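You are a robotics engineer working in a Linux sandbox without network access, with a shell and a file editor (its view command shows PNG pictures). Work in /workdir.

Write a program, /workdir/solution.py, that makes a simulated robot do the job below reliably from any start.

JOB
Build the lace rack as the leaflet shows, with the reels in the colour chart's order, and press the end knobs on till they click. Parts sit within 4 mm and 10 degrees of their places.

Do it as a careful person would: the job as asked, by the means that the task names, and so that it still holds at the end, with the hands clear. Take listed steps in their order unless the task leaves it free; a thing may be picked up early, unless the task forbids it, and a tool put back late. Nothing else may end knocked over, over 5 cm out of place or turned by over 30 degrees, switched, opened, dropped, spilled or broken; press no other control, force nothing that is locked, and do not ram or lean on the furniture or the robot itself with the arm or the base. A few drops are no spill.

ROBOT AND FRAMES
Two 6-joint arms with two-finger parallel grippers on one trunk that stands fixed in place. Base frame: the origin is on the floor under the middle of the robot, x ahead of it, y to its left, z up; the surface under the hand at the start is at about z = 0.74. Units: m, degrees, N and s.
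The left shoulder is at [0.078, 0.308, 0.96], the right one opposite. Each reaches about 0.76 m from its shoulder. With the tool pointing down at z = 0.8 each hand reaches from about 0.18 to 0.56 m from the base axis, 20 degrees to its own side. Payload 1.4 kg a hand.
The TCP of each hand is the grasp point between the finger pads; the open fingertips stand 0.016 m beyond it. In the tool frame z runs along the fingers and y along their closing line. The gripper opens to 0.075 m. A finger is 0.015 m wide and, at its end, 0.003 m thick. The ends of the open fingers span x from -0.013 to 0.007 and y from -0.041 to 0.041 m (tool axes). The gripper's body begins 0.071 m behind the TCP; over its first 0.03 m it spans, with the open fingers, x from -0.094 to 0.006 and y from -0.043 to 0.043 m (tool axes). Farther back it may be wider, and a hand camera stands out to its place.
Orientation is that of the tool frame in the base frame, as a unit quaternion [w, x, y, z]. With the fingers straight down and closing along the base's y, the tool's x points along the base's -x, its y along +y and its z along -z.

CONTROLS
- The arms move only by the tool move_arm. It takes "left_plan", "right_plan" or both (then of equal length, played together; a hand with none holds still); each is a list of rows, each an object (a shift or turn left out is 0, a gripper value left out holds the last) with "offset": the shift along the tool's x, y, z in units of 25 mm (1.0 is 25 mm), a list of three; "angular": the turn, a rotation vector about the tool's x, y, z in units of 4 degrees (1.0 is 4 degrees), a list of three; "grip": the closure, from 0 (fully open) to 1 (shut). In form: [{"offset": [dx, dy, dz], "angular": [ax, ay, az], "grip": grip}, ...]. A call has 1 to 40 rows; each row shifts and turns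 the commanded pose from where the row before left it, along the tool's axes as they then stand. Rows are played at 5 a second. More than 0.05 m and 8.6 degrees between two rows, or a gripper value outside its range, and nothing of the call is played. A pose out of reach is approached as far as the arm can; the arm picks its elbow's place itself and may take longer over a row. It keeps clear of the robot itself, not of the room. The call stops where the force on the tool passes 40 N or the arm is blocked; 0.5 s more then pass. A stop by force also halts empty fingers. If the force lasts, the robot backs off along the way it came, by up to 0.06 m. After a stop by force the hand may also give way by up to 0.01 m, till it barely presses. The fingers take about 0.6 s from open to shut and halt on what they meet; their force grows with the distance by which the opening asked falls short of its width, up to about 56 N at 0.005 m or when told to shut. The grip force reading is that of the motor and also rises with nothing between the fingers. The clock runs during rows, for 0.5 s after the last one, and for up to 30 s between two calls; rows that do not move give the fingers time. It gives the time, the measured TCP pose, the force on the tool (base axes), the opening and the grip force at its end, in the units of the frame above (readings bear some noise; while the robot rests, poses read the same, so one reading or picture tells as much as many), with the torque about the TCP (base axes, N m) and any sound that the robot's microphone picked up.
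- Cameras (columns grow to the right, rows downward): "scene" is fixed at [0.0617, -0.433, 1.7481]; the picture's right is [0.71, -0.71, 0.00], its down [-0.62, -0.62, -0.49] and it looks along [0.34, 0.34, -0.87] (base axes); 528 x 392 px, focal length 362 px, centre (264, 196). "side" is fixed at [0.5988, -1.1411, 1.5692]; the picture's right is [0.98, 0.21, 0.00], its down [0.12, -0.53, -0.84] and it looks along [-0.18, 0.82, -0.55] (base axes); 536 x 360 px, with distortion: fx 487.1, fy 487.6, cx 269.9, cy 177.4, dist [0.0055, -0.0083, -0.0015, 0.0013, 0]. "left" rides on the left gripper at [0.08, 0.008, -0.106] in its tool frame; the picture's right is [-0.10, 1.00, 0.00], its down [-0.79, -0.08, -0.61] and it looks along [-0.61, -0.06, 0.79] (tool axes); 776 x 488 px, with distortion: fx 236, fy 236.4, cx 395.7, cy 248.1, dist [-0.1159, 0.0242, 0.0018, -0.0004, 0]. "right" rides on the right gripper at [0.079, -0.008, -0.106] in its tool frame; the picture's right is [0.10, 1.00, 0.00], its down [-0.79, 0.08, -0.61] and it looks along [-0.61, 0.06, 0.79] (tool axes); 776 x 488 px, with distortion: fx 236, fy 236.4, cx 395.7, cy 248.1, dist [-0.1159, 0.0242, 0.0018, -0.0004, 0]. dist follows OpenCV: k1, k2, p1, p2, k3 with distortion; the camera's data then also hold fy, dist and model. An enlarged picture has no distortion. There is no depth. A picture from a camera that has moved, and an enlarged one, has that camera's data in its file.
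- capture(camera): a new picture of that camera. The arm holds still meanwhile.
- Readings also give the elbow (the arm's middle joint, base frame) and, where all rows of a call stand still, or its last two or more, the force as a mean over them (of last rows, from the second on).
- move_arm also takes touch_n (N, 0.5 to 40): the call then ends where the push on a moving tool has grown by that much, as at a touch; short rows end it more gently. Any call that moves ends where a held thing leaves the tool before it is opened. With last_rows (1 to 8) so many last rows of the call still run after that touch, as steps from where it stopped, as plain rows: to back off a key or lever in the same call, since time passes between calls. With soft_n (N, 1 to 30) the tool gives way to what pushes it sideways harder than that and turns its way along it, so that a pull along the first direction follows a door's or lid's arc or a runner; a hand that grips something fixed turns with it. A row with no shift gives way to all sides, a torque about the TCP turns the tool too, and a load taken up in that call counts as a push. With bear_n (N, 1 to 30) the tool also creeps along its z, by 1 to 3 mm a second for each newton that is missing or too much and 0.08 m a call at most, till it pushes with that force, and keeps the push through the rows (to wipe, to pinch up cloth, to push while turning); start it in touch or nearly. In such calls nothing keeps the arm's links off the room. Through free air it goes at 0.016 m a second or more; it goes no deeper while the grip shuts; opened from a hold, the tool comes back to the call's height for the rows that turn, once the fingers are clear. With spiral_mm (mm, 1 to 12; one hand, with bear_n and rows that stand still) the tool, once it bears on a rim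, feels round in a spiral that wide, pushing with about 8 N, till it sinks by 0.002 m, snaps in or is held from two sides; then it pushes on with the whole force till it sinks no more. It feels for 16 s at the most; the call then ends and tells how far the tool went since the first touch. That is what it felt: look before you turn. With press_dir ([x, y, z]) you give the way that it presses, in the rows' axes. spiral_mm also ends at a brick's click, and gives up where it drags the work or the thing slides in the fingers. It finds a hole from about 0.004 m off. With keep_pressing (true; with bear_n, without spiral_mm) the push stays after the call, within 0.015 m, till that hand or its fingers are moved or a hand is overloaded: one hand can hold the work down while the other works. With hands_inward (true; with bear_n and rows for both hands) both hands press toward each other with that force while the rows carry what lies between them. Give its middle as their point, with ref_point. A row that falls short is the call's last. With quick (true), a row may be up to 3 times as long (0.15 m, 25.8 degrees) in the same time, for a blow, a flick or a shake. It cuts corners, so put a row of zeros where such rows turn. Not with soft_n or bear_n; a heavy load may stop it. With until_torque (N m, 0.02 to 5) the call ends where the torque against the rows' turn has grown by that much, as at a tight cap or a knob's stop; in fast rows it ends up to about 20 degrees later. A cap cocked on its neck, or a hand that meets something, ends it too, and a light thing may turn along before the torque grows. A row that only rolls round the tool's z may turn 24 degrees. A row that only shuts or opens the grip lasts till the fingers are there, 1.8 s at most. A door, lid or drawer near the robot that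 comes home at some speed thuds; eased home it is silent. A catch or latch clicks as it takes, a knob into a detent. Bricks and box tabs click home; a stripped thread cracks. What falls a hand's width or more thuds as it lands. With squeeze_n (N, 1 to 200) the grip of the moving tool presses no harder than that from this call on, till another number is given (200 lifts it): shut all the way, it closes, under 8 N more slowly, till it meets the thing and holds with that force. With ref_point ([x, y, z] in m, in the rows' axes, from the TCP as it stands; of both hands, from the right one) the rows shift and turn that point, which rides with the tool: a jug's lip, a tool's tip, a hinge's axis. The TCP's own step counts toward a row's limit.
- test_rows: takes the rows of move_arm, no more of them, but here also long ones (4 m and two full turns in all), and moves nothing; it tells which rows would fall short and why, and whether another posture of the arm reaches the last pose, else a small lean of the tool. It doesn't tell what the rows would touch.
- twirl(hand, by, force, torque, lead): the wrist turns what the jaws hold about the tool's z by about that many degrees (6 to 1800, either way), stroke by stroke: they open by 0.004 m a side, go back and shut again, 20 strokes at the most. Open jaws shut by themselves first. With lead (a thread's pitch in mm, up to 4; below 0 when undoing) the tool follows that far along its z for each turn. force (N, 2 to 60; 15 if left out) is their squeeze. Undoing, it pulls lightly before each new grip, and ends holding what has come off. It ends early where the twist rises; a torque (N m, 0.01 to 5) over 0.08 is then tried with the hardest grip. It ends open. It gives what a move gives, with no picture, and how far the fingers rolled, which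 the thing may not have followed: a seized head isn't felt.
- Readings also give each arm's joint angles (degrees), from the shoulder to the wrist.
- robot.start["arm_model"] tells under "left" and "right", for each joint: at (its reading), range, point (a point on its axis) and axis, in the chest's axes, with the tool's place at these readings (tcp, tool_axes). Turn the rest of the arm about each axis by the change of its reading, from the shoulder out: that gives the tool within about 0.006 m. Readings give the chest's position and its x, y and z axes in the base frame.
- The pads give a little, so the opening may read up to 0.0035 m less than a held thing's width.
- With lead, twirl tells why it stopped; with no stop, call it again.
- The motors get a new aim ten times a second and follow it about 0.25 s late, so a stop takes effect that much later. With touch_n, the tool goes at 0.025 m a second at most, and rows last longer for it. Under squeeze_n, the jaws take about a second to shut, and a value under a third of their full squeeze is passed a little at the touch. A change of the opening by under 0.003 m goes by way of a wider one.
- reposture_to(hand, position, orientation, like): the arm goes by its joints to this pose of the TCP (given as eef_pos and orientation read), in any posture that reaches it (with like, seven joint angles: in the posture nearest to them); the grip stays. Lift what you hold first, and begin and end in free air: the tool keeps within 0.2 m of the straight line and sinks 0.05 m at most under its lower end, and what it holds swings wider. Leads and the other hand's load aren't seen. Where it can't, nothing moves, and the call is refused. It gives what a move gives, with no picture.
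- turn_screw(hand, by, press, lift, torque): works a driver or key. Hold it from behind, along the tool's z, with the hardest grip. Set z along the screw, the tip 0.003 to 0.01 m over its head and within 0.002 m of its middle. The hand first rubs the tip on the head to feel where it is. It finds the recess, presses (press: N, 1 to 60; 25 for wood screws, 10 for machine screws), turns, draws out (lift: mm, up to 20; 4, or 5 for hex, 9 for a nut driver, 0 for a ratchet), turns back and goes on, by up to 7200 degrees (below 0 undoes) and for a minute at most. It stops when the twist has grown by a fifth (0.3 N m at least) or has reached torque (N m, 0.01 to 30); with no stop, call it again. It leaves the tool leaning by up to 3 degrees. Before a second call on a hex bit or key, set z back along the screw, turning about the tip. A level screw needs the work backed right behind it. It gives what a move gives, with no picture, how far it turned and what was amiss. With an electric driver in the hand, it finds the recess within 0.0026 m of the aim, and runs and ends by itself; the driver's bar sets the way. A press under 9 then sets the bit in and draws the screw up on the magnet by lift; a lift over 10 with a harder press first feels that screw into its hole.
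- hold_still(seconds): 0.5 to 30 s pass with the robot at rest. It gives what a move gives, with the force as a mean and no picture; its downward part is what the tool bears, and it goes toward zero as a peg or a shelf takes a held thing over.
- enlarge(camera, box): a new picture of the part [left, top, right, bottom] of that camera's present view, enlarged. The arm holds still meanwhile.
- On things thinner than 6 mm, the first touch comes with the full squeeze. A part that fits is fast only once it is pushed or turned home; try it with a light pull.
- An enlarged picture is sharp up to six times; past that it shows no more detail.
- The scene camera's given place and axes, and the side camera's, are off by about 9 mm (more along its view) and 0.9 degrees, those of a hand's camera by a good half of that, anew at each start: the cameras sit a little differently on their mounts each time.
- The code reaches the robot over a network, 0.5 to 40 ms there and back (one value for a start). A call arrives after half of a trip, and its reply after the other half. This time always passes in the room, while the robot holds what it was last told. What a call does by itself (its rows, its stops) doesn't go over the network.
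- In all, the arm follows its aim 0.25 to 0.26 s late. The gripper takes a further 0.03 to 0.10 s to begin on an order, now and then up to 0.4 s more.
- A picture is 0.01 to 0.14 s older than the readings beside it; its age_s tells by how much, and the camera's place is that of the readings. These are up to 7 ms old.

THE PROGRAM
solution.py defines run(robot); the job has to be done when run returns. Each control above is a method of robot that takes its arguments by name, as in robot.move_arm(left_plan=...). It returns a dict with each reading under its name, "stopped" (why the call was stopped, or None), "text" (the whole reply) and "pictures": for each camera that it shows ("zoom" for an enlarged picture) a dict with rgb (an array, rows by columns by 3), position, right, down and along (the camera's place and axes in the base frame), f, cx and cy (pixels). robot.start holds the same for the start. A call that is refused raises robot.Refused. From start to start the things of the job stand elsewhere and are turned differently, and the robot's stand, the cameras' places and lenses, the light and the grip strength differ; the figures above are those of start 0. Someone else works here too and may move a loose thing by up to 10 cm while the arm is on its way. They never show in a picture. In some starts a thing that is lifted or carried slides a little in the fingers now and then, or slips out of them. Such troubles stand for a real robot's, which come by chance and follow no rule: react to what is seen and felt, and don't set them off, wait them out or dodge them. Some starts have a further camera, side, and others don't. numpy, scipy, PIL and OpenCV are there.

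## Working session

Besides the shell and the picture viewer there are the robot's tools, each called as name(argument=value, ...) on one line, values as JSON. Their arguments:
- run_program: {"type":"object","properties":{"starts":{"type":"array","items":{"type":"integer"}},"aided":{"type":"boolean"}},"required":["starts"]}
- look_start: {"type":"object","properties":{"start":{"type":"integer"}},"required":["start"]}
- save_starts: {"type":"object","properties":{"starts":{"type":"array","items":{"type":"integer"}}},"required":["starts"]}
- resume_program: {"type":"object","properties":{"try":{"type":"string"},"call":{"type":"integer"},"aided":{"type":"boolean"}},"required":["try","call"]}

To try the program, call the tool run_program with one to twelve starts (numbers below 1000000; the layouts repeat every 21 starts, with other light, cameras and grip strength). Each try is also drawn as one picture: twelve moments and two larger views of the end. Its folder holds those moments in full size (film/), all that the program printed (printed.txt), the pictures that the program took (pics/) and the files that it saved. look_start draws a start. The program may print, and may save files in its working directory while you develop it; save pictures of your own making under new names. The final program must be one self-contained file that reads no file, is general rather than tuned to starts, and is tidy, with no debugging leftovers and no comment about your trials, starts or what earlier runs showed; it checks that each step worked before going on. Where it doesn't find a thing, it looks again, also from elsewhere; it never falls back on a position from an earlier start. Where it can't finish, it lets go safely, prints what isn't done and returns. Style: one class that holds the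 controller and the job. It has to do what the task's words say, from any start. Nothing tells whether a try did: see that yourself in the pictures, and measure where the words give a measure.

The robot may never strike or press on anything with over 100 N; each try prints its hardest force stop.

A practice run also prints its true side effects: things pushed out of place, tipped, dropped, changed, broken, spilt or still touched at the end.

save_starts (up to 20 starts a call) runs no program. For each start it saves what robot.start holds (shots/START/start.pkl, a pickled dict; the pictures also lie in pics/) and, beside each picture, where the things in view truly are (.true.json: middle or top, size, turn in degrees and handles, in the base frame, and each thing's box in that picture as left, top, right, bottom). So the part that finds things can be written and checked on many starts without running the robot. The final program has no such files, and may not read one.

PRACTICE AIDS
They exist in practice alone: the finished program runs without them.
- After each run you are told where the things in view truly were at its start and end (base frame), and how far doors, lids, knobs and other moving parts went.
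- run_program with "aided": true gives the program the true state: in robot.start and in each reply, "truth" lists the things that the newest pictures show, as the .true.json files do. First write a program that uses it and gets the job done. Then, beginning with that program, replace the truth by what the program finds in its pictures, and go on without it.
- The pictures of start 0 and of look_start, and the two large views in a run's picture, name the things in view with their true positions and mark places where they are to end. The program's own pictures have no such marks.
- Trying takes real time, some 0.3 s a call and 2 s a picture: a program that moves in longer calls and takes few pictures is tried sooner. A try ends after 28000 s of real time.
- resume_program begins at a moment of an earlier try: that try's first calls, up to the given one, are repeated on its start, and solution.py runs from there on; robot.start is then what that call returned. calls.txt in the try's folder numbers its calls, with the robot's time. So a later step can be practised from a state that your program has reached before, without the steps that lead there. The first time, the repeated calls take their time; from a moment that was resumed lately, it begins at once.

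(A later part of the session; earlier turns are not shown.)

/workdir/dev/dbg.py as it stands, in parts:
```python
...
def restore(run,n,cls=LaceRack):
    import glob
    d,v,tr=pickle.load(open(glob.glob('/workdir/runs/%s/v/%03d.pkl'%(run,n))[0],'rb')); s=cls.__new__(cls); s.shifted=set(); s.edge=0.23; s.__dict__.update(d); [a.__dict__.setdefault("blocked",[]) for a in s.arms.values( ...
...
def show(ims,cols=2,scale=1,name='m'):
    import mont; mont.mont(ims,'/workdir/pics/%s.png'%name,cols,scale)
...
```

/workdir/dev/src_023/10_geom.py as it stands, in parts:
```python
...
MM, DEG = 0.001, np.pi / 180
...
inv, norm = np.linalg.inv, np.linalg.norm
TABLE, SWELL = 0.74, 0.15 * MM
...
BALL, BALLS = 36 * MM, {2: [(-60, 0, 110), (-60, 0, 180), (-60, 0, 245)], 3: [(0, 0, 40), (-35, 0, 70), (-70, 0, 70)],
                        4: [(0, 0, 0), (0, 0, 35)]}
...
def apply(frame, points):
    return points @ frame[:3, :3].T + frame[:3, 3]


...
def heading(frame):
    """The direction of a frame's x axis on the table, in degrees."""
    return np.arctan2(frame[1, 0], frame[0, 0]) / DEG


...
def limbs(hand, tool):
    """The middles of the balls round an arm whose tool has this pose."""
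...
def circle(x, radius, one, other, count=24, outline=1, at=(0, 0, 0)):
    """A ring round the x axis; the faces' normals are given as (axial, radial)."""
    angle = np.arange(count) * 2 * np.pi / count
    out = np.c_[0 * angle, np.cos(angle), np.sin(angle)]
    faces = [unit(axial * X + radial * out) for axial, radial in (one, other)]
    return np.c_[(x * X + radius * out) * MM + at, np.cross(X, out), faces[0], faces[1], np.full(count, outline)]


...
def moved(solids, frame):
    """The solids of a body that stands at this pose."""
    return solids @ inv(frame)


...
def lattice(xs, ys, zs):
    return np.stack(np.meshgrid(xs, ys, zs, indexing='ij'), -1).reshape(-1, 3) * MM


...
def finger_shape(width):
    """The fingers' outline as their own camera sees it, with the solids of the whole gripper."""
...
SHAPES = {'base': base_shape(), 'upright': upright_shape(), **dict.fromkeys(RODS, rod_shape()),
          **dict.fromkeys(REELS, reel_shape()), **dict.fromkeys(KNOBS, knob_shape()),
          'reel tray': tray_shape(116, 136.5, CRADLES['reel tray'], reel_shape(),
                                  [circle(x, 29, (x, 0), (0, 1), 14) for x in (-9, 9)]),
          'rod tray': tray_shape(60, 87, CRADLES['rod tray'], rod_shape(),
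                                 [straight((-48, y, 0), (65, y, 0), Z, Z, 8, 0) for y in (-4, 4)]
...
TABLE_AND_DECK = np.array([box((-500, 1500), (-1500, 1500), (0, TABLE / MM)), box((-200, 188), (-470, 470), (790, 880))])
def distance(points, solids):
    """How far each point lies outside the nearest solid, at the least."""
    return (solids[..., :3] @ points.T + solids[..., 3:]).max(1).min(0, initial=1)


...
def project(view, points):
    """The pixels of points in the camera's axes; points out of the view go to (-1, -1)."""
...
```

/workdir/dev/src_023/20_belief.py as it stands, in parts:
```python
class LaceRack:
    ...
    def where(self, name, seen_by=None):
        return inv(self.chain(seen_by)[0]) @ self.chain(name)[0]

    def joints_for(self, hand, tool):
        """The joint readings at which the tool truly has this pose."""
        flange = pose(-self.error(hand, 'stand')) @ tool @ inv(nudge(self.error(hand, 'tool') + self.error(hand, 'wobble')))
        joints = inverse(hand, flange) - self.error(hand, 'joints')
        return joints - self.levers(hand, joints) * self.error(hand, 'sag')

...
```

```bash
cd /workdir/dev; sed -n 40,330p src/10_geom.py
```

```text
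         'blue': (-0.27, 0.6, -0.75), 'purple': (0.25, 0.62, -0.74), 'pink': (0.44, 0.31, -0.3),
         'black': (-0.04, 0.06, -1.06), 'white': (-0.02, 0.09, 0.11), 'brown': (0.24, -0.13, -0.95),
         'grey': (-0.03, 0.09, -0.29)}
FINISH = {'base': ['slate', 'walnut'], 'upright': ['oak'], **dict.fromkeys(RODS, ['brass']),
          **dict.fromkeys(KNOBS, ['walnut']), **{reel: [reel] for reel in REELS},
          'reel tray': ['oak'] + REELS, 'rod tray': ['oak', 'brass']}

# The arms: each joint's axis and the link that follows it, its range, stiffness and lag from friction.
SIDE, OTHER = {'left': 1, 'right': -1}, {'left': 'right', 'right': 'left'}
AXES = (Z, Y, Y, Y, X, Z)
LINKS = np.array([[20, 0, 0], [0, 0, 264], [-60, 0, 245], [0, 0, 74], [0, 0, 166.3], [44, 0, 0]]) * MM
LOWEST, HIGHEST = np.array([[-100, -60, 24, -84, -84, -114], [100, 110, 160, 84, 84, 114]]) * DEG
STIFFNESS = np.array([80, 80, 80, 10, 10, 10.])
LAG = np.array([0.28, 0.72, 0.5, 0.42, 0.45, 0.31]) * DEG
OPEN = 75 * MM

# Balls that cover the forearm and the wrist, in the axes of each joint's link.
BALL, BALLS = 36 * MM, {2: [(-60, 0, 110), (-60, 0, 180), (-60, 0, 245)], 3: [(0, 0, 40), (-35, 0, 70), (-70, 0, 70)],
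                        4: [(0, 0, 0), (0, 0, 35)]}

# Places of the base (x, y, yaw) at which the left hand reaches all rods' heads and the right hand their tips.
STATIONS = np.array([[370, 70, -97], [390, 40, -98], [410, 10, -104], [410, -10, -105]]) * [MM, MM, DEG]


class Trouble(Exception):
    """A step did not work."""


# ---------------------------------------------------------------- poses and kinematics

def unit(v):
    return v / np.maximum(norm(v, axis=-1, keepdims=True), 1e-12)


def pose(place=(0, 0, 0), turn=(0, 0, 0)):
    """The 4 x 4 pose with this place and this rotation vector or matrix."""
    turn = np.asarray(turn, float)
    out = np.eye(4)
    out[:3, :3] = turn if turn.ndim == 2 else cv2.Rodrigues(turn)[0]
    out[:3, 3] = place
    return out


def spin(axis, degrees):
    return pose(turn=axis * degrees * DEG)


def nudge(step):
    return pose(step[:3], step[3:])


def gap(a, b):
    """The shift and turn, in a's axes, that take pose a to pose b."""
    step = inv(a) @ b
    return np.r_[step[:3, 3], cv2.Rodrigues(step[:3, :3])[0].ravel()]


def apply(frame, points):
    return points @ frame[:3, :3].T + frame[:3, 3]


def skew(v):
    return np.array([[0, -v[2], v[1]], [v[2], 0, -v[0]], [-v[1], v[0], 0]])


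def seen_from(child):
    """The matrix that turns a small motion of a frame into that of a child fixed in it."""
    back = child[:3, :3].T
    out = np.zeros((6, 6))
    out[:3, :3] = out[3:, 3:] = back
    out[:3, 3:] = -back @ skew(child[:3, 3])
    return out


def heading(frame):
    """The direction of a frame's x axis on the table, in degrees."""
    return np.arctan2(frame[1, 0], frame[0, 0]) / DEG


def downward(place, yaw=0, tilt=0):
    """The tool pointing down, and by tilt toward the direction yaw, with its camera trailing."""
    return pose(place) @ spin(Z, yaw) @ spin(Y, 180 - tilt)


def spread(shift, turn):
    """Standard deviations of a pose, given in mm and degrees."""
    return np.r_[np.broadcast_to(shift, 3) * MM, np.broadcast_to(turn, 3) * DEG]


def forward(hand, joints):
    """The tool's pose, and how it moves in its own axes with each joint."""
    turn, place = np.eye(3), np.array([0.06, 0.3 * SIDE[hand], 0.96])
    axes, pivots = np.zeros((2, 6, 3))
    for i in range(6):
        axes[i], pivots[i] = turn @ AXES[i], place
        turn = turn @ cv2.Rodrigues(AXES[i] * joints[i])[0]
        place = place + turn @ LINKS[i]
    return pose(place, turn), np.c_[np.cross(axes, place - pivots) @ turn, axes @ turn].T


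def inverse(hand, tool):
    """The joint angles for a tool pose; the elbow comes out straight where the pose is too far."""
    x, y, z = apply(tool, -LINKS[4] - LINKS[5]) - [0.06, 0.3 * SIDE[hand], 0.96]
    azimuth = np.arctan2(y, x)
    turn = cv2.Rodrigues(-Z * azimuth)[0] @ tool[:3, :3]
    pitch = np.arctan2(-turn[0, 2], -turn[2, 2]) + np.pi
    out, up = np.hypot(x, y) - LINKS[0, 0] - LINKS[3, 2] * np.sin(pitch), z - LINKS[3, 2] * np.cos(pitch)
    upper, fore = norm(LINKS[1]), norm(LINKS[2])
    bend = np.arccos(np.clip((out ** 2 + up ** 2 - upper ** 2 - fore ** 2) / (2 * upper * fore), -1, 1))
    shoulder = np.arctan2(out, up) - np.arctan2(fore * np.sin(bend), upper + fore * np.cos(bend))
    elbow = bend + np.arctan2(-LINKS[2, 0], LINKS[2, 2])
    return np.array([azimuth, shoulder, elbow, pitch - shoulder - elbow,
                     -np.arcsin(np.clip(turn[1, 2], -1, 1)), np.arctan2(turn[1, 0], turn[1, 1])])


def limbs(hand, tool):
    """The middles of the balls round an arm whose tool has this pose."""
    frame, middles = pose((0.06, 0.3 * SIDE[hand], 0.96)), []
    for i, angle in enumerate(inverse(hand, tool)[:5]):
        frame = frame @ pose(LINKS[i - 1] if i else 0, AXES[i] * angle)
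        middles += [apply(frame, np.array(ball) * MM) for ball in BALLS.get(i, ())]
    return np.array(middles)


def leeway(joints):
    """The degrees left to the nearest end of a joint's range."""
    return np.minimum(joints - LOWEST, HIGHEST - joints).min() / DEG


def eased(count):
    """Fractions of a way that start and end gently."""
    return np.sin(np.arange(1, count + 1) / count * np.pi / 2) ** 2


# ---------------------------------------------------------------- shapes (sizes in mm)
# An edge sample is a row: place, tangent, the normals of its two faces, 1 if it only shows as an outline,
# and the number of its edge.
# A solid is a convex body, given by its planes.

def straight(a, b, one, other, count, outline=1):
    a, b = np.asarray(a, float), np.asarray(b, float)
    along = (np.arange(count)[:, None] + 0.5) / count
    return np.c_[(a + along * (b - a)) * MM, np.tile(np.r_[unit(b - a), unit(one), unit(other), outline], (count, 1))]


def circle(x, radius, one, other, count=24, outline=1, at=(0, 0, 0)):
    """A ring round the x axis; the faces' normals are given as (axial, radial)."""
    angle = np.arange(count) * 2 * np.pi / count
    out = np.c_[0 * angle, np.cos(angle), np.sin(angle)]
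    faces = [unit(axial * X + radial * out) for axial, radial in (one, other)]
    return np.c_[(x * X + radius * out) * MM + at, np.cross(X, out), faces[0], faces[1], np.full(count, outline)]


def flanks(start, end, radius, count, eye):
    """The two outlines of a cylinder round the x axis."""
    distance = max(np.hypot(eye[1], eye[2]) / MM, 1e-6)
    angles = np.arctan2(eye[2], eye[1]) + np.array([1, -1]) * np.arccos(min(radius / distance, 1))
    rows = []
    for angle in angles:
        out = np.array([0, np.cos(angle), np.sin(angle)])
        face = out + 0.1 * unit(eye) * np.sign(distance - 1.2 * radius)
        rows.append(straight(start * X + radius * out, end * X + radius * out, face, face, count, 0))
    return rows


def solid(points):
    planes = np.unique(ConvexHull(np.asarray(points) * MM).equations.round(5), axis=0)
    return np.resize(planes, (18, 4))


def moved(solids, frame):
    """The solids of a body that stands at this pose."""
    return solids @ inv(frame)


def box(xs, ys, zs):
    return solid([(x, y, z) for x in xs for y in ys for z in zs])


def drum(start, end, radius):
    angles = np.arange(12) * np.pi / 6
    return solid([(x, radius * np.cos(a), radius * np.sin(a)) for x in (start, end) for a in angles])


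def lattice(xs, ys, zs):
    return np.stack(np.meshgrid(xs, ys, zs, indexing='ij'), -1).reshape(-1, 3) * MM


def hoops(xs, radius, count=8):
    return np.vstack([circle(x, radius, (1, 0), (1, 0), count)[:, :3] for x in xs])


def numbered(edges, first=0):
    return np.vstack([np.c_[edge, np.full(len(edge), first + i)] for i, edge in enumerate(edges)] + [np.zeros((0, 14))])


def shape(edges, solids, skin, cylinders=(), weight=0.0, middle=(0, 0, 0), contents=()):
    """A part's model: edge samples, solids, points on its skin, cylinders, weight in N, centre of mass."""
    return SimpleNamespace(edges=numbered(edges), solids=np.array(solids), skin=skin, cylinders=cylinders,
                           weight=weight, middle=np.array(middle) * MM, filled=np.array(solids + list(contents)))


def rim(length, width):
    """Points round a rectangle on the table, given by its half sizes."""
    return np.vstack([lattice((-length, length), np.linspace(-width, width, 15), [0]),
                      lattice(np.linspace(-length, length, 13)[1:-1], (-width, width), [0])])


def base_shape():
    slot, edges, solids = SLOT / MM, [], [box((-92.5, 92.5), (-128, 128), (0, 12))]
    for side in (1, -1):
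        for out, along, half, length, count in ((side * X, Y, 92.5, 124, 24), (side * Y, X, 128, 88, 18)):
            for inset, z, one, other in ((2, 12, Z, Z + out), (0, 10, Z + out, out), (0, 2, out, out - Z),
                                         (2, 0, out - Z, -Z)):
                mid = out * (half - inset) + z * Z
                edges.append(straight(mid - length * along, mid + length * along, one, other, count))
        out, end = side * X, side * Y
        for half, z, one, other, outline, length in ((26.2, 34, out, Z, 1, 124), (26.2, 12, out, out, 0, 124),
                                                     (14.5, 32, Z - out, -out, 1, 112),
                                                     (16.5, 34, Z, Z - out, 1, 112)):
            x = slot + side * half
            edges.append(straight((x, -length, z), (x, length, z), one, other, 20, outline))
        edges += [straight((slot - 26, side * 125, 34), (slot + 26, side * 125, 34), end, Z, 6),
                  straight((slot - 26, side * 125, 12), (slot + 26, side * 125, 12), end, end, 6, 0),
                  straight((slot - 14, side * 113.5, 32), (slot + 14, side * 113.5, 32), Z - end, -end, 4)]
        edges += [straight((slot + side * 26.2, k * 125, 12), (slot + side * 26.2, k * 125, 34), out, k * Y, 4)
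                  for k in (1, -1)]
        solids += [box((slot + side * 14.5, slot + side * 26.2), (-125, 125), (0, 34)),
                   box((slot - 15, slot + 15), (side * 113.5, side * 125), (0, 34))]
    return shape(edges, solids, rim(92.5, 128))


def upright_shape():
    def corner(y, z, start):
        return [(y + 20 * np.cos(a), z + 20 * np.sin(a)) for a in np.linspace(start, start - 90, 4) * DEG]

    outline = ([(-112.5, 0)] + corner(-92.5, 78, 180) + [(-37.5, 98)] + corner(-17.5, 113, 180) + [(37.5, 133)]
               + corner(57.5, 148, 180) + corner(92.5, 148, 90) + [(112.5, 0), (-112.5, 0)])
    edges = []
    for side in (1, -1):
        for (y0, z0), (y1, z1) in zip(outline, outline[1:]):
            edges.append(straight((side * 14, y0, z0), (side * 14, y1, z1), side * X, np.array([0, z0 - z1, y1 - y0]),
                                  int(np.hypot(y1 - y0, z1 - z0) / 7) + 1))
        edges += [circle(side * 14, 5.5, (side, 0), (side, 0), 16, 0, hole) for hole in HOLES]
    steps = ([(-112.5, 0), (-37.5, 0), (-37.5, 98)] + corner(-92.5, 78, 180),
             [(-37.5, 0), (37.5, 0), (37.5, 133)] + corner(-17.5, 113, 180),
             [(37.5, 0), (112.5, 0)] + corner(57.5, 148, 180) + corner(92.5, 148, 90))
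    solids = [solid([(x, y, z) for x in (-14, 14) for y, z in step]) for step in steps]
    return shape(edges, solids, lattice((-14, 14), np.linspace(-112.5, 112.5, 12), (0, 45, 90)), (), 4.3, (0, 13, 70))


def turned(profile, count, creases=()):
    """The rings and cylinders of a turned part, from the corners (x, radius) of its profile."""
    faces = [(-1, 0)] + [(r0 - r1, x1 - x0) for (x0, r0), (x1, r1) in zip(profile, profile[1:])] + [(1, 0)]
    rings = [circle(x, r, faces[i], faces[i + 1], count, i not in creases) for i, (x, r) in enumerate(profile)]
    return rings, [(x0, x1, r0, int((x1 - x0) / 5) + 4) for (x0, r0), (x1, r1) in zip(profile, profile[1:])
                   if r0 == r1 and x1 - x0 > 3]


def rod_shape():
    edges, cylinders = turned([(-65.5, 7.9), (-63.5, 9.9), (-49.5, 9.9), (-48.5, 8.9), (-48.5, 3.9), (63.7, 3.9),
                               (65.5, 2.5)], 20)
    return shape(edges[:4] + edges[5:], [drum(-65.5, -48.5, 10), drum(-48.5, 65.5, 4)],
                 np.vstack([hoops((-65, -49), 10), hoops(np.linspace(-40, 65, 8), 4, 4)]), cylinders, 0.9, (-26, 0, 0))


def reel_shape():
    edges, cylinders = turned([(-9, 29), (-7.8, 29), (-7.8, 27.6), (7.8, 27.6), (7.8, 29), (9, 29)], 40)
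    for side in (1, -1):
        face = (side, 0)
        edges += [circle(side * 9, 13.5, face, face, 20, 0), circle(side * 9, 7, face, (0, -1), 16)]
    return shape(edges[:2] + edges[4:], [drum(-9, 9, 27)], hoops((-9, 9), 29, 12), cylinders, 0.3)


def tray_shape(length, width, cradles, content, marks):
    """A board of these half sizes, with a content's solids and some of its edges in each cradle."""
    edges = [np.c_[mark[:, :3] + cradle, mark[:, 3:]] for cradle in cradles for mark in marks]
    for out, along, half, span in ((X, Y, length, width), (-X, Y, length, width), (Y, X, width, length),
                                   (-Y, X, width, length)):
        for z, other in ((6, Z), (0, -Z)):
            edges.append(straight(out * half - along * span + z * Z, out * half + along * span + z * Z, out, other,
                                  int(span / 4)))
    return shape(edges, [box((-length, length), (-width, width), (0, 6))], rim(length, width),
                 contents=[moved(each, pose(cradle)) for cradle in cradles for each in content.solids])


def knob_shape():
    edges, cylinders = turned([(-10.5, 7.5), (-6.5, 11.3), (10.5, 11.3)], 28, [0])
    edges += [circle(x, 11.3, (0, 1), (0, 1), 20, 0) for x in (-0.2, 1.4)] + [circle(10.5, 4.8, (1, 0), (1, 0), 16, 0)]
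    return shape(edges, [drum(-8.5, 10.5, 11)], hoops((-10.5, 10.5), 11.3), cylinders, 0.1)
```

```bash
cd /workdir/dev; sed -n 330,420p src/10_geom.py; sed -n '/^def above/,$p' src/10_geom.py; cat d2.py
```

```text
@lru_cache(maxsize=64)
def finger_shape(width):
    """The fingers' outline as their own camera sees it, with the solids of the whole gripper."""
    edges, solids, skin, face = [], [box((-96, 7), (-62, 62), (-300, -59))], [], X - Z
    inner = ((16, -6, 3), (4, -16, 5), (-11, -27, 7.7), (-38, -45, 19.5), (-66, -90, 28))
    for side in (1, -1):
        def at(x, y, z):
            return x, side * (width / MM / 2 + y), z

        for a, b, count in (((6, 0.3, 16), (6, 3.07, 16), 4), ((6, 3.07, 16), (9.3, 5.9, -15.4), 14),
                            ((9.3, 5.9, -15.4), (12.6, 12.4, -40), 16), ((6, 0.3, 16), (-4.8, 0.3, 16), 5),
                            ((-4.8, 0.3, 16), (-16, 0.3, 4), 6), ((-16, 0.3, 4), (-26.5, 0.3, -12), 8),
                            ((-26.5, 0.3, -12), (-39.2, 0.3, -32), 10)):
            edges.append(straight(at(*a), at(*b), face, face, count, 0))
        for pair in zip(inner, inner[1:]):
            solids.append(solid([at(x, y, z) for z, far, thick in pair for x in (6, far) for y in (0, thick)]))
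        for z in np.linspace(16, -66, 10):
            far, thick = (np.interp(-z, [-row[0] for row in inner], [row[k] for row in inner]) for k in (1, 2))
            skin += [at(x, y, z) for x in np.linspace(6, far, 4) for y in (0, thick)]
    body = lattice(np.linspace(-94, 6, 6), np.linspace(-43, 43, 5), (-71, -101))
    camera = np.vstack([lattice((66, 94), (-20, 0, 20), (-120, -92)), lattice((25, 45), [0], [-104])])
    return shape(edges, solids, np.vstack([np.array(skin) * MM, body, camera]))


SHAPES = {'base': base_shape(), 'upright': upright_shape(), **dict.fromkeys(RODS, rod_shape()),
          **dict.fromkeys(REELS, reel_shape()), **dict.fromkeys(KNOBS, knob_shape()),
          'reel tray': tray_shape(116, 136.5, CRADLES['reel tray'], reel_shape(),
                                  [circle(x, 29, (x, 0), (0, 1), 14) for x in (-9, 9)]),
          'rod tray': tray_shape(60, 87, CRADLES['rod tray'], rod_shape(),
                                 [straight((-48, y, 0), (65, y, 0), Z, Z, 8, 0) for y in (-4, 4)]
                                 + [straight((-65, y, 0), (-49, y, 0), Z, Z, 8, 0) for y in (-10.5, 10.5)]
                                 + [circle(x, 10, (x + 57, 0), (0, 1), 30) for x in (-65, -49)])}
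TABLE_AND_DECK = np.array([box((-500, 1500), (-1500, 1500), (0, TABLE / MM)), box((-200, 188), (-470, 470), (790, 880))])


def distance(points, solids):
    """How far each point lies outside the nearest solid, at the least."""
    return (solids[..., :3] @ points.T + solids[..., 3:]).max(1).min(0, initial=1)


def room(hand, tool, points, solids):
    """How far an arm, and these points that ride with its tool, stay from the solids."""
    return min(distance(apply(tool, points), solids).min(), distance(limbs(hand, tool), solids).min() - BALL)


def hidden(points, eye, solids):
    """Which points have a solid between them and the eye."""
    start = solids[..., :3] @ points.T + solids[..., 3:]
    rate = (solids[..., :3] @ eye + solids[..., 3])[..., None] - start
    cut = -start / np.where(np.abs(rate) < 1e-12, 1e-12, rate)
    enter, leave = np.where(rate < 0, cut, 0).max(1), np.where(rate < 0, 1, cut).min(1)
    return (np.minimum(leave, 1) > np.maximum(enter, 0)).any(0)


# ---------------------------------------------------------------- pictures

def project(view, points):
    """The pixels of points in the camera's axes; points out of the view go to (-1, -1)."""
    depth = np.maximum(points[..., 2], 0.01)
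    x, y = points[..., 0] / depth, points[..., 1] / depth
    k1, k2, p1, p2, k3 = view.dist
    square = np.minimum(x * x + y * y, 6)
    gain = 1 + square * (k1 + square * (k2 + square * k3))
    u = view.fx * (x * gain + 2 * p1 * x * y + p2 * (square + 2 * x * x)) + view.cx
    v = view.fy * (y * gain + 2 * p2 * x * y + p1 * (square + 2 * y * y)) + view.cy
    height, width = view.rgb.shape[:2]
    inside = (points[..., 2] > 0.02) & (square < 5) & (u > 2) & (u < width - 3) & (v > 2) & (v < height - 3)
    return np.where(inside[..., None], np.stack([u, v], -1), -1)


def steps_across(view, pixels, normals, reach):
    """For each pixel the four strongest colour steps along its normal: their offsets and weights."""
    stride = 2.0 ** max(-1, np.ceil(np.log2(reach / 24)))
    if stride not in view.blurred:
        view.blurred[stride] = cv2.GaussianBlur(np.sqrt(view.rgb.astype(np.float32) + 8), (0, 0), max(0.7, stride))
    offsets = np.arange(-reach - 2 * stride, reach + 2.1 * stride, stride)
    across = pixels[:, None] + offsets[:, None] * normals[:, None]
    profile = 0
    for aside in (-3 * stride, 0, 3 * stride):
        grid = (across + aside * (normals[:, None, ::-1] * [1, -1])).astype(np.float32)
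        profile = profile + cv2.remap(view.blurred[stride], grid[..., 0], grid[..., 1], cv2.INTER_LINEAR,
                                      borderMode=cv2.BORDER_REPLICATE) / 3
    slope = norm(profile[:, 4:] - profile[:, :-4], axis=2) / 2
    peaks = np.where((slope[:, 1:-1] > slope[:, :-2]) & (slope[:, 1:-1] >= slope[:, 2:]), slope[:, 1:-1], 0)
    rows, best = np.arange(len(pixels))[:, None], np.argsort(-peaks, 1)[:, :4]
    before, top, after = (slope[rows, best + k] for k in range(3))
    fine = np.clip(0.5 * (before - after) / np.minimum(before - 2 * top + after, -1e-6), -0.5, 0.5)
    strength = peaks[rows, best]
    weights = strength ** 2 / (strength ** 2 + 0.15 ** 2) * np.sqrt(strength / (strength[:, :1] + 1e-6))
def above(frame, height):
    """A part's pose lifted by so much; next to the robot's deck it is also drawn out from under that."""
    return pose(height * (Z + X * np.clip((0.25 - frame[0, 3]) / 0.04, 0, 1))) @ frame


def turns(name):
    """The turns that leave a part as it is."""
    if name in ('base', 'upright'):
        return [np.eye(4)]
    rolls = [spin(X, angle) for angle in range(0, 360, 10)]
    return rolls + [spin(Z, 180) @ roll for roll in rolls if name in REELS]


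def holds(name):
    """The tool's poses in a part's axes for carrying it, best first, with the widths in mm between the fingers."""
    if name == 'base':
        return [(downward((SLOT, 0, WALL - MM), yaw, tilt), 53) for tilt in (0, 15, -15, 25) for yaw in (90, -90)]
    if name == 'upright':
        return [(downward((0, 10 * MM, 121 * MM), 90, tilt), 28) for tilt in (15, 28, 40)]
    if name in RODS:
        return [(downward((13 * MM, 0, 9 * MM), 180, -20), 8)]
    if name in REELS:
        return [(downward(28 * MM * Z, 90) @ pose(3 * MM * X), 18), (spin(Y, 125) @ pose(-14 * MM * Z), 58)]
    return [(spin(Y, 90 + lean) @ pose(-11.5 * MM * Z), 22) for lean in (0, -20, -35, -45, 20, 38, 42)]


PRESSING_HOLDS = [(pose(-14 * MM * X) @ spin(Y, 123), 22)]


def rests(name):
    """The ways in which a part may lie, the one in which it is laid out first."""
    if name in RODS:
        return [pose(24 * MM * Z), pose(7 * MM * Z) @ spin(Y, 3)]
    if name in REELS:
        return [pose(34 * MM * Z), pose(REEL_HALF * Z) @ spin(Y, 90)]
    if name in KNOBS:
        return [pose(KNOB_HALF * Z) @ spin(Y, angle) for angle in (90, 0)]
    return [np.eye(4)]


def likely_spots(name, rest, view, count, rng):
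    """The spots at which a part's silhouette best covers its colour in a picture, with their scores."""
    solids, corners = moved(SHAPES[name].filled, rest), apply(rest, SHAPES[name].edges[:, :3])
    size = np.ptp(corners, axis=0).max()
    margin = np.clip(size / 12, 8 * MM, 18 * MM)
    cloud = rng.uniform(corners.min(0) - margin, corners.max(0) + margin, (6000, 3))
    depth = distance(cloud, solids)
    probes = np.stack([cloud[depth < -MM][:48], cloud[(depth > margin / 3) & (depth < margin)][:48]], 1).reshape(-1, 3)
    eyes = [[0.35 * np.array([np.cos(a) * np.cos(e), np.sin(a) * np.cos(e), np.sin(e)])
             for e in np.arange(5, 90, 10) * DEG] for a in np.arange(0, 360, 15) * DEG]
    covered = np.array([[hidden(3 * probes - 2 * eye, eye, solids) for eye in row] for row in eyes])
    chart = np.where(view.free, likeness(view.tints, FINISH[name]), -1)

    def sample(points):
        pixels = np.rint(project(view, apply(inv(view.camera), points))).astype(int)
        return np.where(pixels[..., 0] > 0, chart[pixels[..., 1], pixels[..., 0]], -1)

    def score(spots, used):
        place = np.c_[spots[:, :2], np.full(len(spots), TABLE)]
        flat = np.exp(1j * spots[:, 2:]) * (probes[:used, 0] + 1j * probes[:used, 1])
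        values = sample(place[:, None] + np.stack([flat.real, flat.imag, 0 * flat.real + probes[:used, 2]], -1))
        eye = unit(view.camera[:3, 3] - place)
        around = np.rint((np.arctan2(eye[:, 1], eye[:, 0]) - spots[:, 2]) / (15 * DEG)).astype(int) % 24
        inside = covered[around, (np.arcsin(eye[:, 2]) / (10 * DEG)).astype(int).clip(0, 8), :used]
        inside, outside = inside & (values >= 0), ~inside & (values >= 0)
        return ((values * inside).sum(1) / (inside.sum(1) + 0.1 * used)
                - ((values * outside).sum(1) + 0.01 * used) / (outside.sum(1) + 0.03 * used))

    grid = lattice(np.arange(120, 780, 4), np.arange(-720, 780, 4), [TABLE / MM + corners[:, 2].mean() / MM])
    grid = grid[norm(grid[:, :2] - view.camera[:2, 3], axis=1) < 0.42]
    middle = sample(grid)
    best = np.argsort(-middle * rng.uniform(0.4, 1, len(grid)))[:min(1500, (middle > 0.4).sum())]
    yaws = np.arange(0, 360, 360 if abs(rest[2, 0]) > 0.9 else 6 if size > 0.1 else 20) * DEG
    spots = np.c_[np.repeat(grid[best, :2], len(yaws), 0), np.tile(yaws, len(best))]
    for used, kept in ((12, 8000), (32, 2500), (96, 1000)):
        spots = spots[np.argsort(-score(spots, used))[:kept]]
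    found = []
    while len(spots) and len(found) < count:
        spot, scale = spots[0], np.array([margin, margin, 3 * margin / size]) / 2
        for shrink in (1, 0.5, 0.25):
            near = np.vstack([spot, spot + rng.normal(size=(80, 3)) * scale * shrink])
            scores = score(near, 96)
            spot = near[np.argmax(scores)]
        found.append((scores.max(), spot))
        other_way = np.cos(spots[:, 2] - spots[0, 2]) < 0.7 if size > 0.1 else False
        spots = spots[(norm(spots[:, :2] - spots[0, :2], axis=1) > max(size / 4, 25 * MM)) | other_way]
    return found


# ---------------------------------------------------------------- the base's way over the table

def spot_of(frame):
    return np.r_[frame[:2, 3], heading(frame) * DEG]


def room_round_base(spots, points):
    """How far the nearest of these points is from the base's rim, at each spot of the base."""
    local = (points[:, 0] - spots[..., :1] + 1j * (points[:, 1] - spots[..., 1:2])) * np.exp(-1j * spots[..., 2:])
    return np.maximum(np.abs(local.real) - 92.5 * MM, np.abs(local.imag) - 128 * MM).min(-1, initial=1)


def plan_slide(start, fixed, movable, edge):
    """The spots that lead the base to a station: clear of the edge, of fixed points, and if it can of movable ones."""
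    def apart(spot):
        miss = spots - spot
        return np.hypot(norm(miss[..., :2], axis=-1), 0.25 * np.sin(miss[..., 2] / 2)) / (10 * MM)

    spots = lattice(np.arange(260, 660, 10), np.arange(-200, 250, 10), np.arange(-180, 180, 7.5)) * [1, 1, DEG / MM]
    size = (40, 45, 48)
    rooms = [np.concatenate([room_round_base(some, points) for some in np.split(spots, 40)]) for points in (fixed, movable)]
    far = spots[:, 0] + np.abs(np.cos(spots[:, 2])) * 92.5 * MM + np.abs(np.sin(spots[:, 2])) * 128 * MM
    toll = (1 + (np.maximum(25 * MM - rooms[0], 0) / (5 * MM)) ** 2 + 2.0 * (rooms[1] < 20 * MM)
            + (np.maximum(max(0.33, edge + 0.1) - spots[:, 0], 0) / (10 * MM)) ** 2
            + np.maximum(far - 0.57, 0) / (20 * MM))
    cells = np.arange(len(spots))
    steps = np.rint(lattice((-1, 0, 1), (-1, 0, 1), (-1, 0, 1))[:13] / MM).astype(int)
    ends = [np.ravel_multi_index(np.unravel_index(cells, size) + step[:, None], size, ('clip', 'clip', 'wrap'))
            for step in steps]
    costs = [norm(step * [1, 1, 1.6]) * (toll + toll[end]) / 2 for step, end in zip(steps, ends)]
    first = int(np.argmin(apart(start)))
    graph = coo_matrix((np.concatenate(costs), (np.tile(cells, 13), np.concatenate(ends))), (len(cells),) * 2)
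    cost, before = dijkstra(graph, False, first, True)
    cost += 6 * np.min([apart(station) for station in STATIONS], 0) ** 2 + 8 * toll
    cost[first] -= 25
    way = [int(np.argmin(cost))]
    while way[-1] != first:
        way.append(before[way[-1]])
    return np.vstack([start, spots[way[-2::-1]] if len(way) > 1 else spots[:0]])
from dbg import *
import job
s,v,tr=restore('022_start137',193); s.state[:]=0; s.known=set()
for x in (175,190,205,220,240):
  for y in (-60,55,150,300,420):
    F=pose((x*MM,y*MM,TABLE))@rests('first knob')[0]; out=[]
    for hand in SIDE:
        out.append(hand[0]+' '+' '.join('%5.1f'%s.best_hold(hand,'first knob',[(spin(Y,90+l)@pose(-11.5*MM*Z),22)],F)[0] for l in (0,-20,-35,-45,20,38,42)))
    print(x,'%4d'%y,' | '.join(out))
```

```bash
cd /workdir; python3 - <<'EOF'
import cv2,numpy as np,glob
print(glob.glob('runs/023_start139/film/*')[:20])
ims=[]
for s in (139,156,158):
    for c in ('scene','side'):
        f=glob.glob(f'shots/{s%21}/pics/*{c}.png')
        im=cv2.imread(f[0]) if f else np.zeros((360,536,3),np.uint8)
        ims.append(cv2.resize(im,(600,430)))
cv2.imwrite('pics/m.png',np.vstack([np.hstack(ims[0::2]),np.hstack(ims[1::2])]))
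EOF
```

```text
['runs/023_start139/film/11_889s.png', 'runs/023_start139/film/07_391s.png', 'runs/023_start139/film/04_159s.png', 'runs/023_start139/film/05_223s.png', 'runs/023_start139/film/00_0s.png', 'runs/023_start139/film/08_485s.png', 'runs/023_start139/film/06_277s.png', 'runs/023_start139/film/01_39s.png', 'runs/023_start139/film/09_671s.png', 'runs/023_start139/film/03_126s.png', 'runs/023_start139/film/10_785s.png', 'runs/023_start139/film/02_88s.png']
```

View /workdir/pics/m.png

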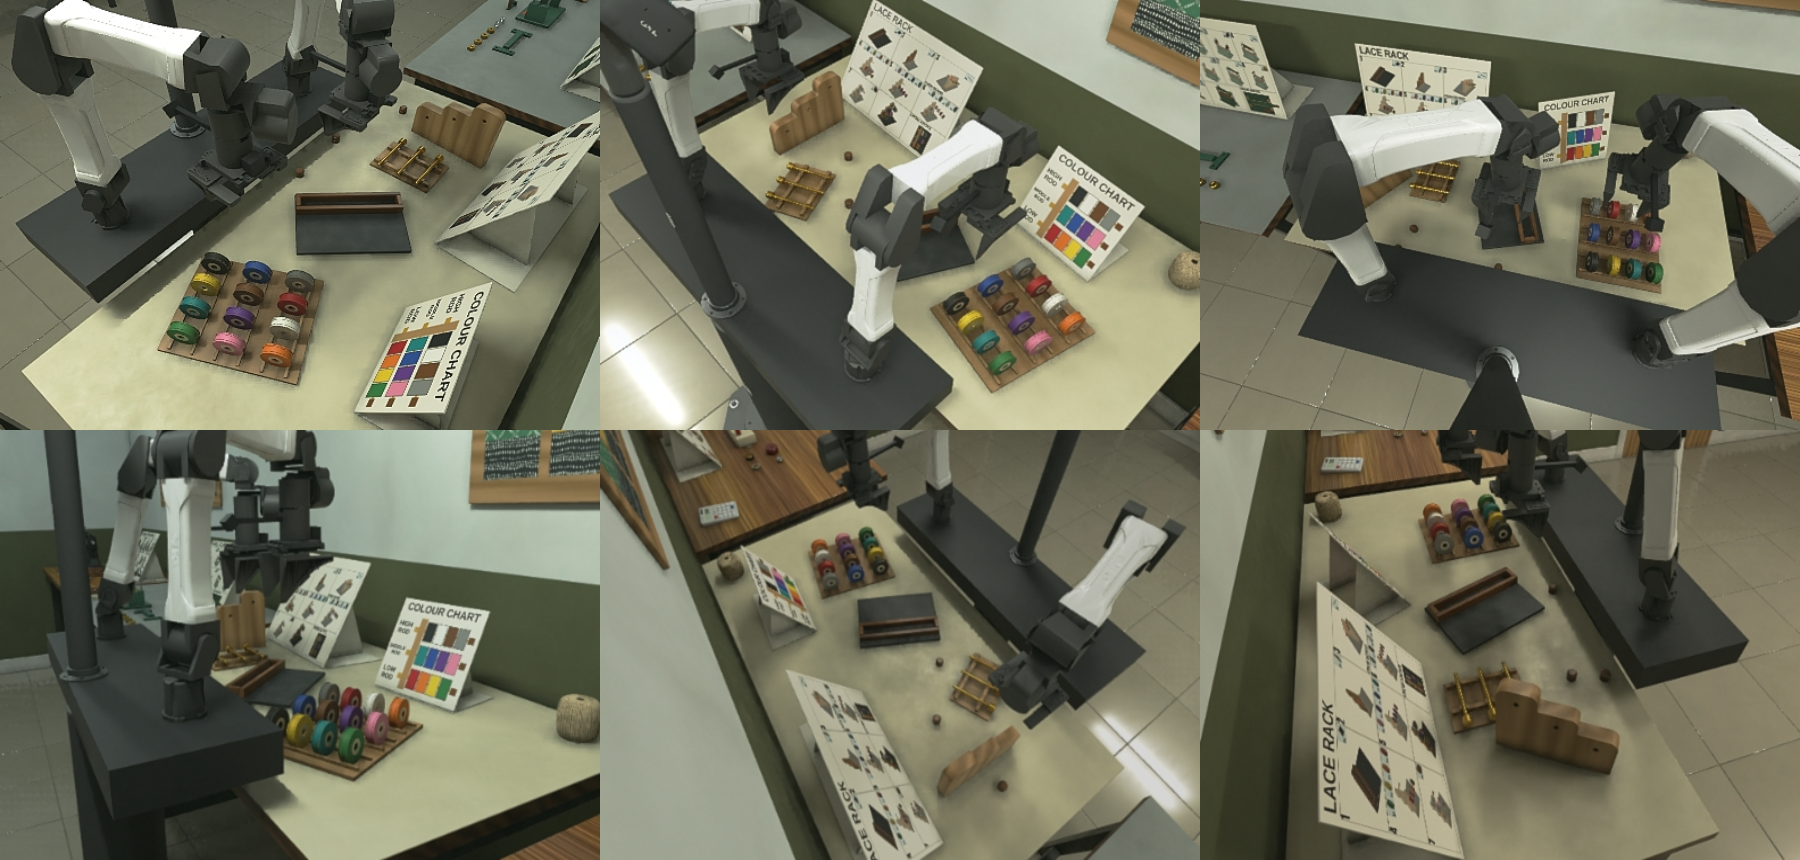

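View /workdir/runs/023_start156/film.png

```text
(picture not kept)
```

```bash
cd /workdir/dev; cat > d3.py <<'EOF'
from dbg import *
for run,n,name in (('023_start139',199,'second knob'),('023_start156',40,'low rod')):
    s,v,tr=restore(run,n)
    print(name, s.where(name)[:3,3]/MM, heading(s.where(name)))
    for T in s.arms['left'].blocked:
        j=s.joints_for('left',T); P=apply(T,finger_shape(.042 if 'knob' in name else .028).skin)
        print('tcp',T[:3,3]/MM,'z',T[:3,2]*10,'x',T[:3,0]*10,'j',j/DEG)
        d=distance(P,TABLE_AND_DECK[1:]); i=np.argmin(d); print('   deck',d[i]/MM,P[i]/MM,apply(inv(T),P[i])/MM,'table',(P[:,2].min()-TABLE)/MM,'limbs',(distance(limbs('left',T),TABLE_AND_DECK).min()-BALL)/MM)
        print('   parts',{k:round(distance(P,moved(SHAPES[k].solids,s.where(k))).min()/MM) for k in s.known if distance(P,moved(SHAPES[k].solids,s.where(k))).min()<.02})
EOF
python3 d3.py; grep -n "" ../runs/023_start139/calls.txt | sed -n 556,563p | cut -c1-200; ls ../runs/023_start139
```

```text
second knob [190.2 309.1 750.6] 91.29081877681152
tcp [210.8 309.4 770.5] z [-5.4 -2.4 -8.1] x [-7.7 -2.5  5.9] j [ 11.8  42.8 121.2  52.8   8.4  -5.3]
   deck 14.445873548636579 [202.4 337.7 781.7] [  6.   28.8 -11.3] table 12.807727113922418 limbs 64.81561077096956
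   parts {'second knob': 4}
tcp [211.2 307.1 771.1] z [-5.4  2.3 -8.1] x [-7.7  2.5  5.9] j [ -9.5  42.2 121.9  52.2  -6.9   6.6]
   deck 14.47465257347702 [200.6 288.4 775.5] [  6.  -21.   -2.2] table 13.622821301600085 limbs 66.62312980266441
   parts {'second knob': 6}
tcp [205.6 309.  766.9] z [-6.   0.1 -8. ] x [-8.   0.1  6. ] j [  0.9  44.2 120.6  53.3   0.3   0.7]
   deck 16.909183276106244 [185.8 289.  896.9] [ 94. -20. -92.] table 10.463482378550214 limbs 58.199531384044015
   parts {'rod tray': 19, 'second knob': 10}
tcp [211.2 308.9 770.6] z [-5.4 -2.4 -8. ] x [-7.7 -2.4  5.9] j [ 11.8  42.8 121.1  52.9   8.7  -5.2]
   deck 14.8806013714394 [202.9 337.3 781.7] [  6.   28.8 -11.3] table 12.886413016817144 limbs 64.73353559598485
   parts {'second knob': 3}
tcp [211.5 307.6 770.9] z [-5.4  2.4 -8.1] x [-7.7  2.6  5.9] j [ -9.9  42.1 122.1  52.   -7.4   6.7]
   deck 14.723664029139439 [202.7 279.4 782.2] [  6.  -28.8 -11.3] table 13.325664896044142 limbs 66.6600091132439
   parts {'second knob': 5}
tcp [203.8 309.2 767.6] z [-6.1  0.1 -7.9] x [-7.9  0.1  6.1] j [  0.8  44.2 120.9  53.4   0.1   0.5]
   deck 16.878582777997362 [200.7 336.4 773.1] [ 6.  27.1 -2.2] table 11.068709209289818 limbs 57.82656029304447
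   parts {'rod tray': 19, 'second knob': 10}
tcp [210.5 309.7 771. ] z [-5.5 -2.2 -8.1] x [-7.7 -2.3  5.9] j [ 11.1  42.8 121.   53.1   7.8  -5. ]
   deck 14.559182690392246 [200.4 328.6 775.4] [ 6.  21.  -2.2] table 13.53891480344671 limbs 65.16947388843388
   parts {'second knob': 5}
low rod [238.9 200.3 764.3] -65.38468631548008
tcp [254.2 188.9 788. ] z [-6.  -6.8 -4.2] x [ 6.9 -7.1  1.6] j [   6.7   51.5  119.5   64.4   35.7 -100.7]
   deck 26.177809084586862 [214.2 294.9 841.8] [-94.  43. -71.] table 24.47795693026078 limbs 18.556324980672862
   parts {'middle rod': -2, 'high rod': 15, 'rod tray': 19}
556:556 769.8 s move_arm
557:557 769.8 s enlarge
558:558 771.6 s move_arm
559:559 771.6 s enlarge
560:560 773.5 s move_arm
561:561 774.2 s move_arm
562:562 775.6 s move_arm
563:563 778.6 s move_arm
calls.txt
film
film.png
pics
printed.txt
solution.py
trace.txt
v
```

View /workdir/runs/023_start139/film/10_785s.png

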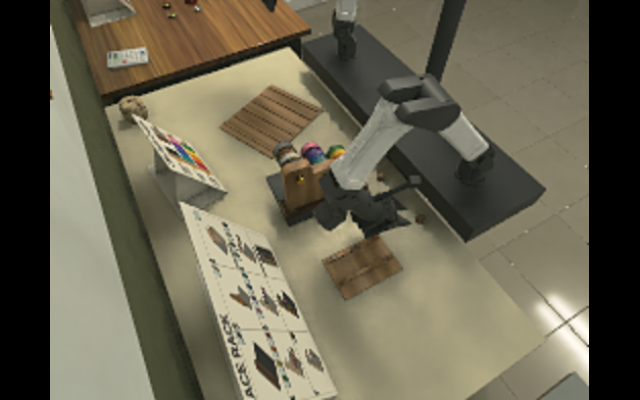

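```bash
cd /workdir/runs; awk '/STEP the second knob/{f=1} f' 023_start139/trace.txt | head -22 | cut -c1-300;  awk '/STEP the low rod/{f=1} f' 023_start156/trace.txt | head -22 | cut -c1-300; cat 02[123]*/trace.txt | grep ">>" | sed 's/.*>> //' | sed "s/'head pan[^']*'//; s/'stops so far[^']*'//" | sed 's/[0-9.]\+/N/g' | sort | uniq -c | sort -rn | head -20
```

```text
  752 552 STEP the second knob
  764 554 PICK second knob left 0.7417
  770 557    pic 184 left z4.6 second knob n 88 sup 0.64 sur 1.0 fat 0.24 [ 0.1 -1.   0.9  0.1 -0.1  0.3]
  772 559    pic 185 left z4.8 second knob n 86 sup 0.62 sur 1.2 fat 0.21 [-0.4  1.6  0.3  0.3 -0.   0.2]
  774 561 TROUBLE something holds the left hand back
  779 563 STEP the second knob
  779 563 PICK second knob left 0.7365
  785 566    pic 186 left z4.6 second knob n 88 sup 0.63 sur 0.6 fat 0.17 [ 0.3 -0.6  0.2  0.  -0.1  0.1]
  787 568    pic 187 left z4.8 second knob n 84 sup 0.65 sur 0.8 fat 0.19 [-0.3 -0.9 -0.  -0.1  0.1 -0.1]
  789 570 TROUBLE something holds the left hand back
  794 572 STEP the second knob
  794 572 PICK second knob left 0.7411
  801 575    pic 188 left z4.7 second knob n 88 sup 0.63 sur 0.7 fat 0.23 [-0.2 -0.7  0.  -0.  -0.   0.1]
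  802 577    pic 189 left z4.8 second knob n 84 sup 0.61 sur 0.5 fat 0.05 [ 0.1  0.4  0.5  0.1 -0.   0.1]
  805 579 TROUBLE something holds the left hand back
  810 581 STEP the second knob
  810 581 PICK second knob left 0.3407
  816 584    pic 190 left z4.7 second knob n 88 sup 0.66 sur 0.8 fat 0.26 [-0.2 -0.8  0.   0.  -0.   0.1]
  818 586    pic 191 left z4.8 second knob n 86 sup 0.62 sur 1.2 fat 0.19 [-0.2  1.3  0.5  0.3 -0.1  0.2]
  821 588 TROUBLE something holds the left hand back
  825 590 STEP the second knob
  825 590 PICK second knob left 0.3426
  156  92 STEP the low rod
  156  92 PICK low rod left -0.1451
  165  95    pic 36 left z2.3 low rod n 40 sup 0.90 sur 0.6 fat 0.04 [-4.1 -2.2  0.6 -0.   0.1 -0.3]
  165  95    pic 36 left z2.3 low rod n 55 sup 0.39 sur 1.1 fat 0.07 [ 4.1  3.4 -0.6  0.1 -0.2  4. ]
  165  95   lies 0.6764 0.6764
  165  95    pic 36 left z2.3 low rod n 40 sup 0.90 sur 1.3 fat 0.03 [-4.1 -2.2  0.6 -0.1  0.2 -0.4]
  167  97    pic 37 left z2.1 low rod n 44 sup 0.86 sur 0.6 fat 0.04 [-0.3  0.4 -0.3 -0.   0.1 -0. ]
  169  99 TROUBLE something holds the left hand back
  183 103 STEP the low rod
  183 103 PICK low rod left -0.5355
  183 103 TROUBLE the left hand cannot get at the low rod
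  183 103 STEP the low rod
  197 111    pic 40 left z1.0 rod tray n 213 sup 0.53 sur 1.8 fat -0.25 [-4.2  4.6 -0.5 -0.1 -0.3  7.1]
  197 111    pic 38 left z1.0 rod tray n 255 sup 0.53 sur 2.1 fat -0.32 [ 1.2 -1.6  2.3  0.  -0.7 -0.1]
  197 111    pic 39 left z1.0 rod tray n 223 sup 0.44 sur 1.6 fat -0.16 [ 2.6 -3.5 -2.7  0.1 -0.1  3. ]
  197 111    pic 38 left z1.0 rod tray n 237 sup 0.41 sur 0.3 fat 0.07 [-1.3 -0.4  0.3  0.1 -0.   2.5]
  197 111    pic 39 left z1.0 rod tray n 242 sup 0.56 sur 2.4 fat -0.24 [ 1.3  2.1  1.7 -0.2 -0.8  3.8]
  197 111    pic 38 left z1.0 rod tray n 255 sup 0.54 sur 1.8 fat -0.32 [ 2.4 -1.8  1.3 -0.  -0.6 -0. ]
  197 111    pic 38 left z1.0 rod tray n 255 sup 0.53 sur 1.9 fat -0.33 [-1.4 -0.2  2.4  0.1 -0.7  0.1]
  197 111    pic 39 left z1.0 rod tray n 242 sup 0.56 sur 2.0 fat -0.29 [ 0.9  1.5  0.9 -0.2 -0.6  0. ]
  197 111    pic 38 left z1.0 rod tray n 238 sup 0.45 sur 1.3 fat 0.31 [ 3.9  1.5  1.5  0.1  0.4 -1.7]
  197 111    pic 39 left z1.0 rod tray n 225 sup 0.38 sur 1.5 fat 0.18 [-2.2 -1.1 -0.6  0.2 -0.  -0.3]
   2186 []
     46 ['heard: snap']
     40 ['left hand out of reach, approached as far as the arm can: row N (row N: joint N at its end (N is at the shoulder); short by N m and N degrees)']
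     27 [, ]
      7 ['the right forearm leant on something, up to N N']
      6 [, , 'stopped in row N (left hand): the force on the tool passed its limit at N N (the readings are from after the stop); the commanded pose is now the measured one']
      5 [, 'heard: snap']
      4 ['left hand out of reach, approached as far as the arm can: row N (row N: joint N, N at its end (N is at the shoulder); short by N m and N degrees)']
      2 [, 'stopped in row N (left hand): the arm was blocked; the commanded pose is now the measured one']
      2 ['heard: thud']
      2 ['heard: snap', ]
      2 ["left hand out of reach, approached as far as the arm can: row N (row N: the arm would meet the robot's body; short by N m and N degrees)"]
      2 ["left hand out of reach, approached as far as the arm can: row N (row N: the arm can't take that pose from this posture; short by N m and N degrees)"]
      1 [, 'stopped in row N (right hand): the arm was blocked; the commanded pose is now the measured one']
      1 [, 'stopped in row N (left hand): the held thing left the tool; the commanded pose is now the measured one']
      1 ['stopped in row N (right hand): the held thing left the tool; the commanded pose is now the measured one']
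      1 ['stopped in row N (left hand): the held thing left the tool; the commanded pose is now the measured one']
```

```bash
cd /workdir/dev; grep -h "truth" ../runs/023_start1{39,56,58}/trace.txt | cut -c1-150; cat > d4.py <<'EOF'
from dbg import *
ims=[]
def draw(s,v,im,x=188,z0=790,z1=880):
    C=inv(s.where((v.hand,'camera')))
    for (xx,zz),c in (((x,z0),(255,0,0)),((x,z1),(0,255,0))):
        P=project(v,apply(C,lattice([xx],np.arange(-470,471,8),[zz])))
        for p in P[P[:,0]>0]: cv2.circle(im,(int(p[0]*8),int(p[1]*8)),8,c,-1,cv2.LINE_AA,3)
for run,ns in (('023_start139',(1,3,5,7)),('023_start156',(38,39))):
    s0=restore(run,199 if '139' in run else 41)[0]
    for n in ns:
        s,v,tr=restore(run,n); s0.arms[v.hand].joints=v.joints
        im=(255*(v.rgb/255.)**0.5).astype(np.uint8); draw(s0,v,im); ims.append(im)
show(ims,2,1)
EOF
python3 d4.py
```

```text
   96  46    truth base [386.  63. 757.] yaw -91.0 tilt 0 | belief-truth [ 3.9  3.9 -0. ] yaw -90.7
  116  60    truth base [379.  65. 757.] yaw -95.0 tilt 0 | belief-truth [ 4.1  3.6 -0. ] yaw -94.2
  153  89    truth upright [382. 113. 836.] yaw -95.0 tilt 0 | belief-truth [3.2 3.3 0.2] yaw -94.1
  194 124    truth low rod [304.  86. 820.] yaw -4.0 tilt 90 | belief-truth [ 3.2  3.4 -0.3] yaw -94.2
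  239 164    truth middle rod [379.  80. 854.] yaw 174.0 tilt 90 | belief-truth [2.7 4.  0.9] yaw -94.9
  278 199    truth high rod [455.  73. 889.] yaw -4.0 tilt 90 | belief-truth [2.1 5.5 0.7] yaw -93.7
  746 550    truth low rod [305.  83. 818.] yaw 13.0 tilt 95 | belief-truth [1.  4.6 2.7] yaw -95.0
  119  63    truth base [420. -13. 757.] yaw -107.0 tilt 0 | belief-truth [-13.   -2.5   0.1] yaw -107.2
  156  92    truth upright [433.  33. 836.] yaw -107.0 tilt 0 | belief-truth [-13.1  -3.5   0.2] yaw -107.1
  106  50    truth base [383.  67. 757.] yaw -162.0 tilt 0 | belief-truth [17.3  1.4  0.3] yaw -162.2
  143  69    truth base [384.  13. 757.] yaw -108.0 tilt 0 | belief-truth [17.   0.5  0.1] yaw -107.8
  182  98    truth upright [399.  58. 836.] yaw -108.0 tilt 0 | belief-truth [15.7  1.8  0.2] yaw -107.7
  223 132    truth low rod [316.  49. 819.] yaw -18.0 tilt 90 | belief-truth [16.   1.6  1. ] yaw -107.9
  261 166    truth middle rod [389.  26. 854.] yaw 163.0 tilt 90 | belief-truth [15.2  1.9  0.9] yaw -106.5
  304 204    truth high rod [460.   4. 889.] yaw -18.0 tilt 90 | belief-truth [15.2  1.   0.6] yaw -107.4
  737 539    truth low rod [316.  47. 818.] yaw 0.0 tilt 95 | belief-truth [12.2  2.4  2.7] yaw -108.0
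```

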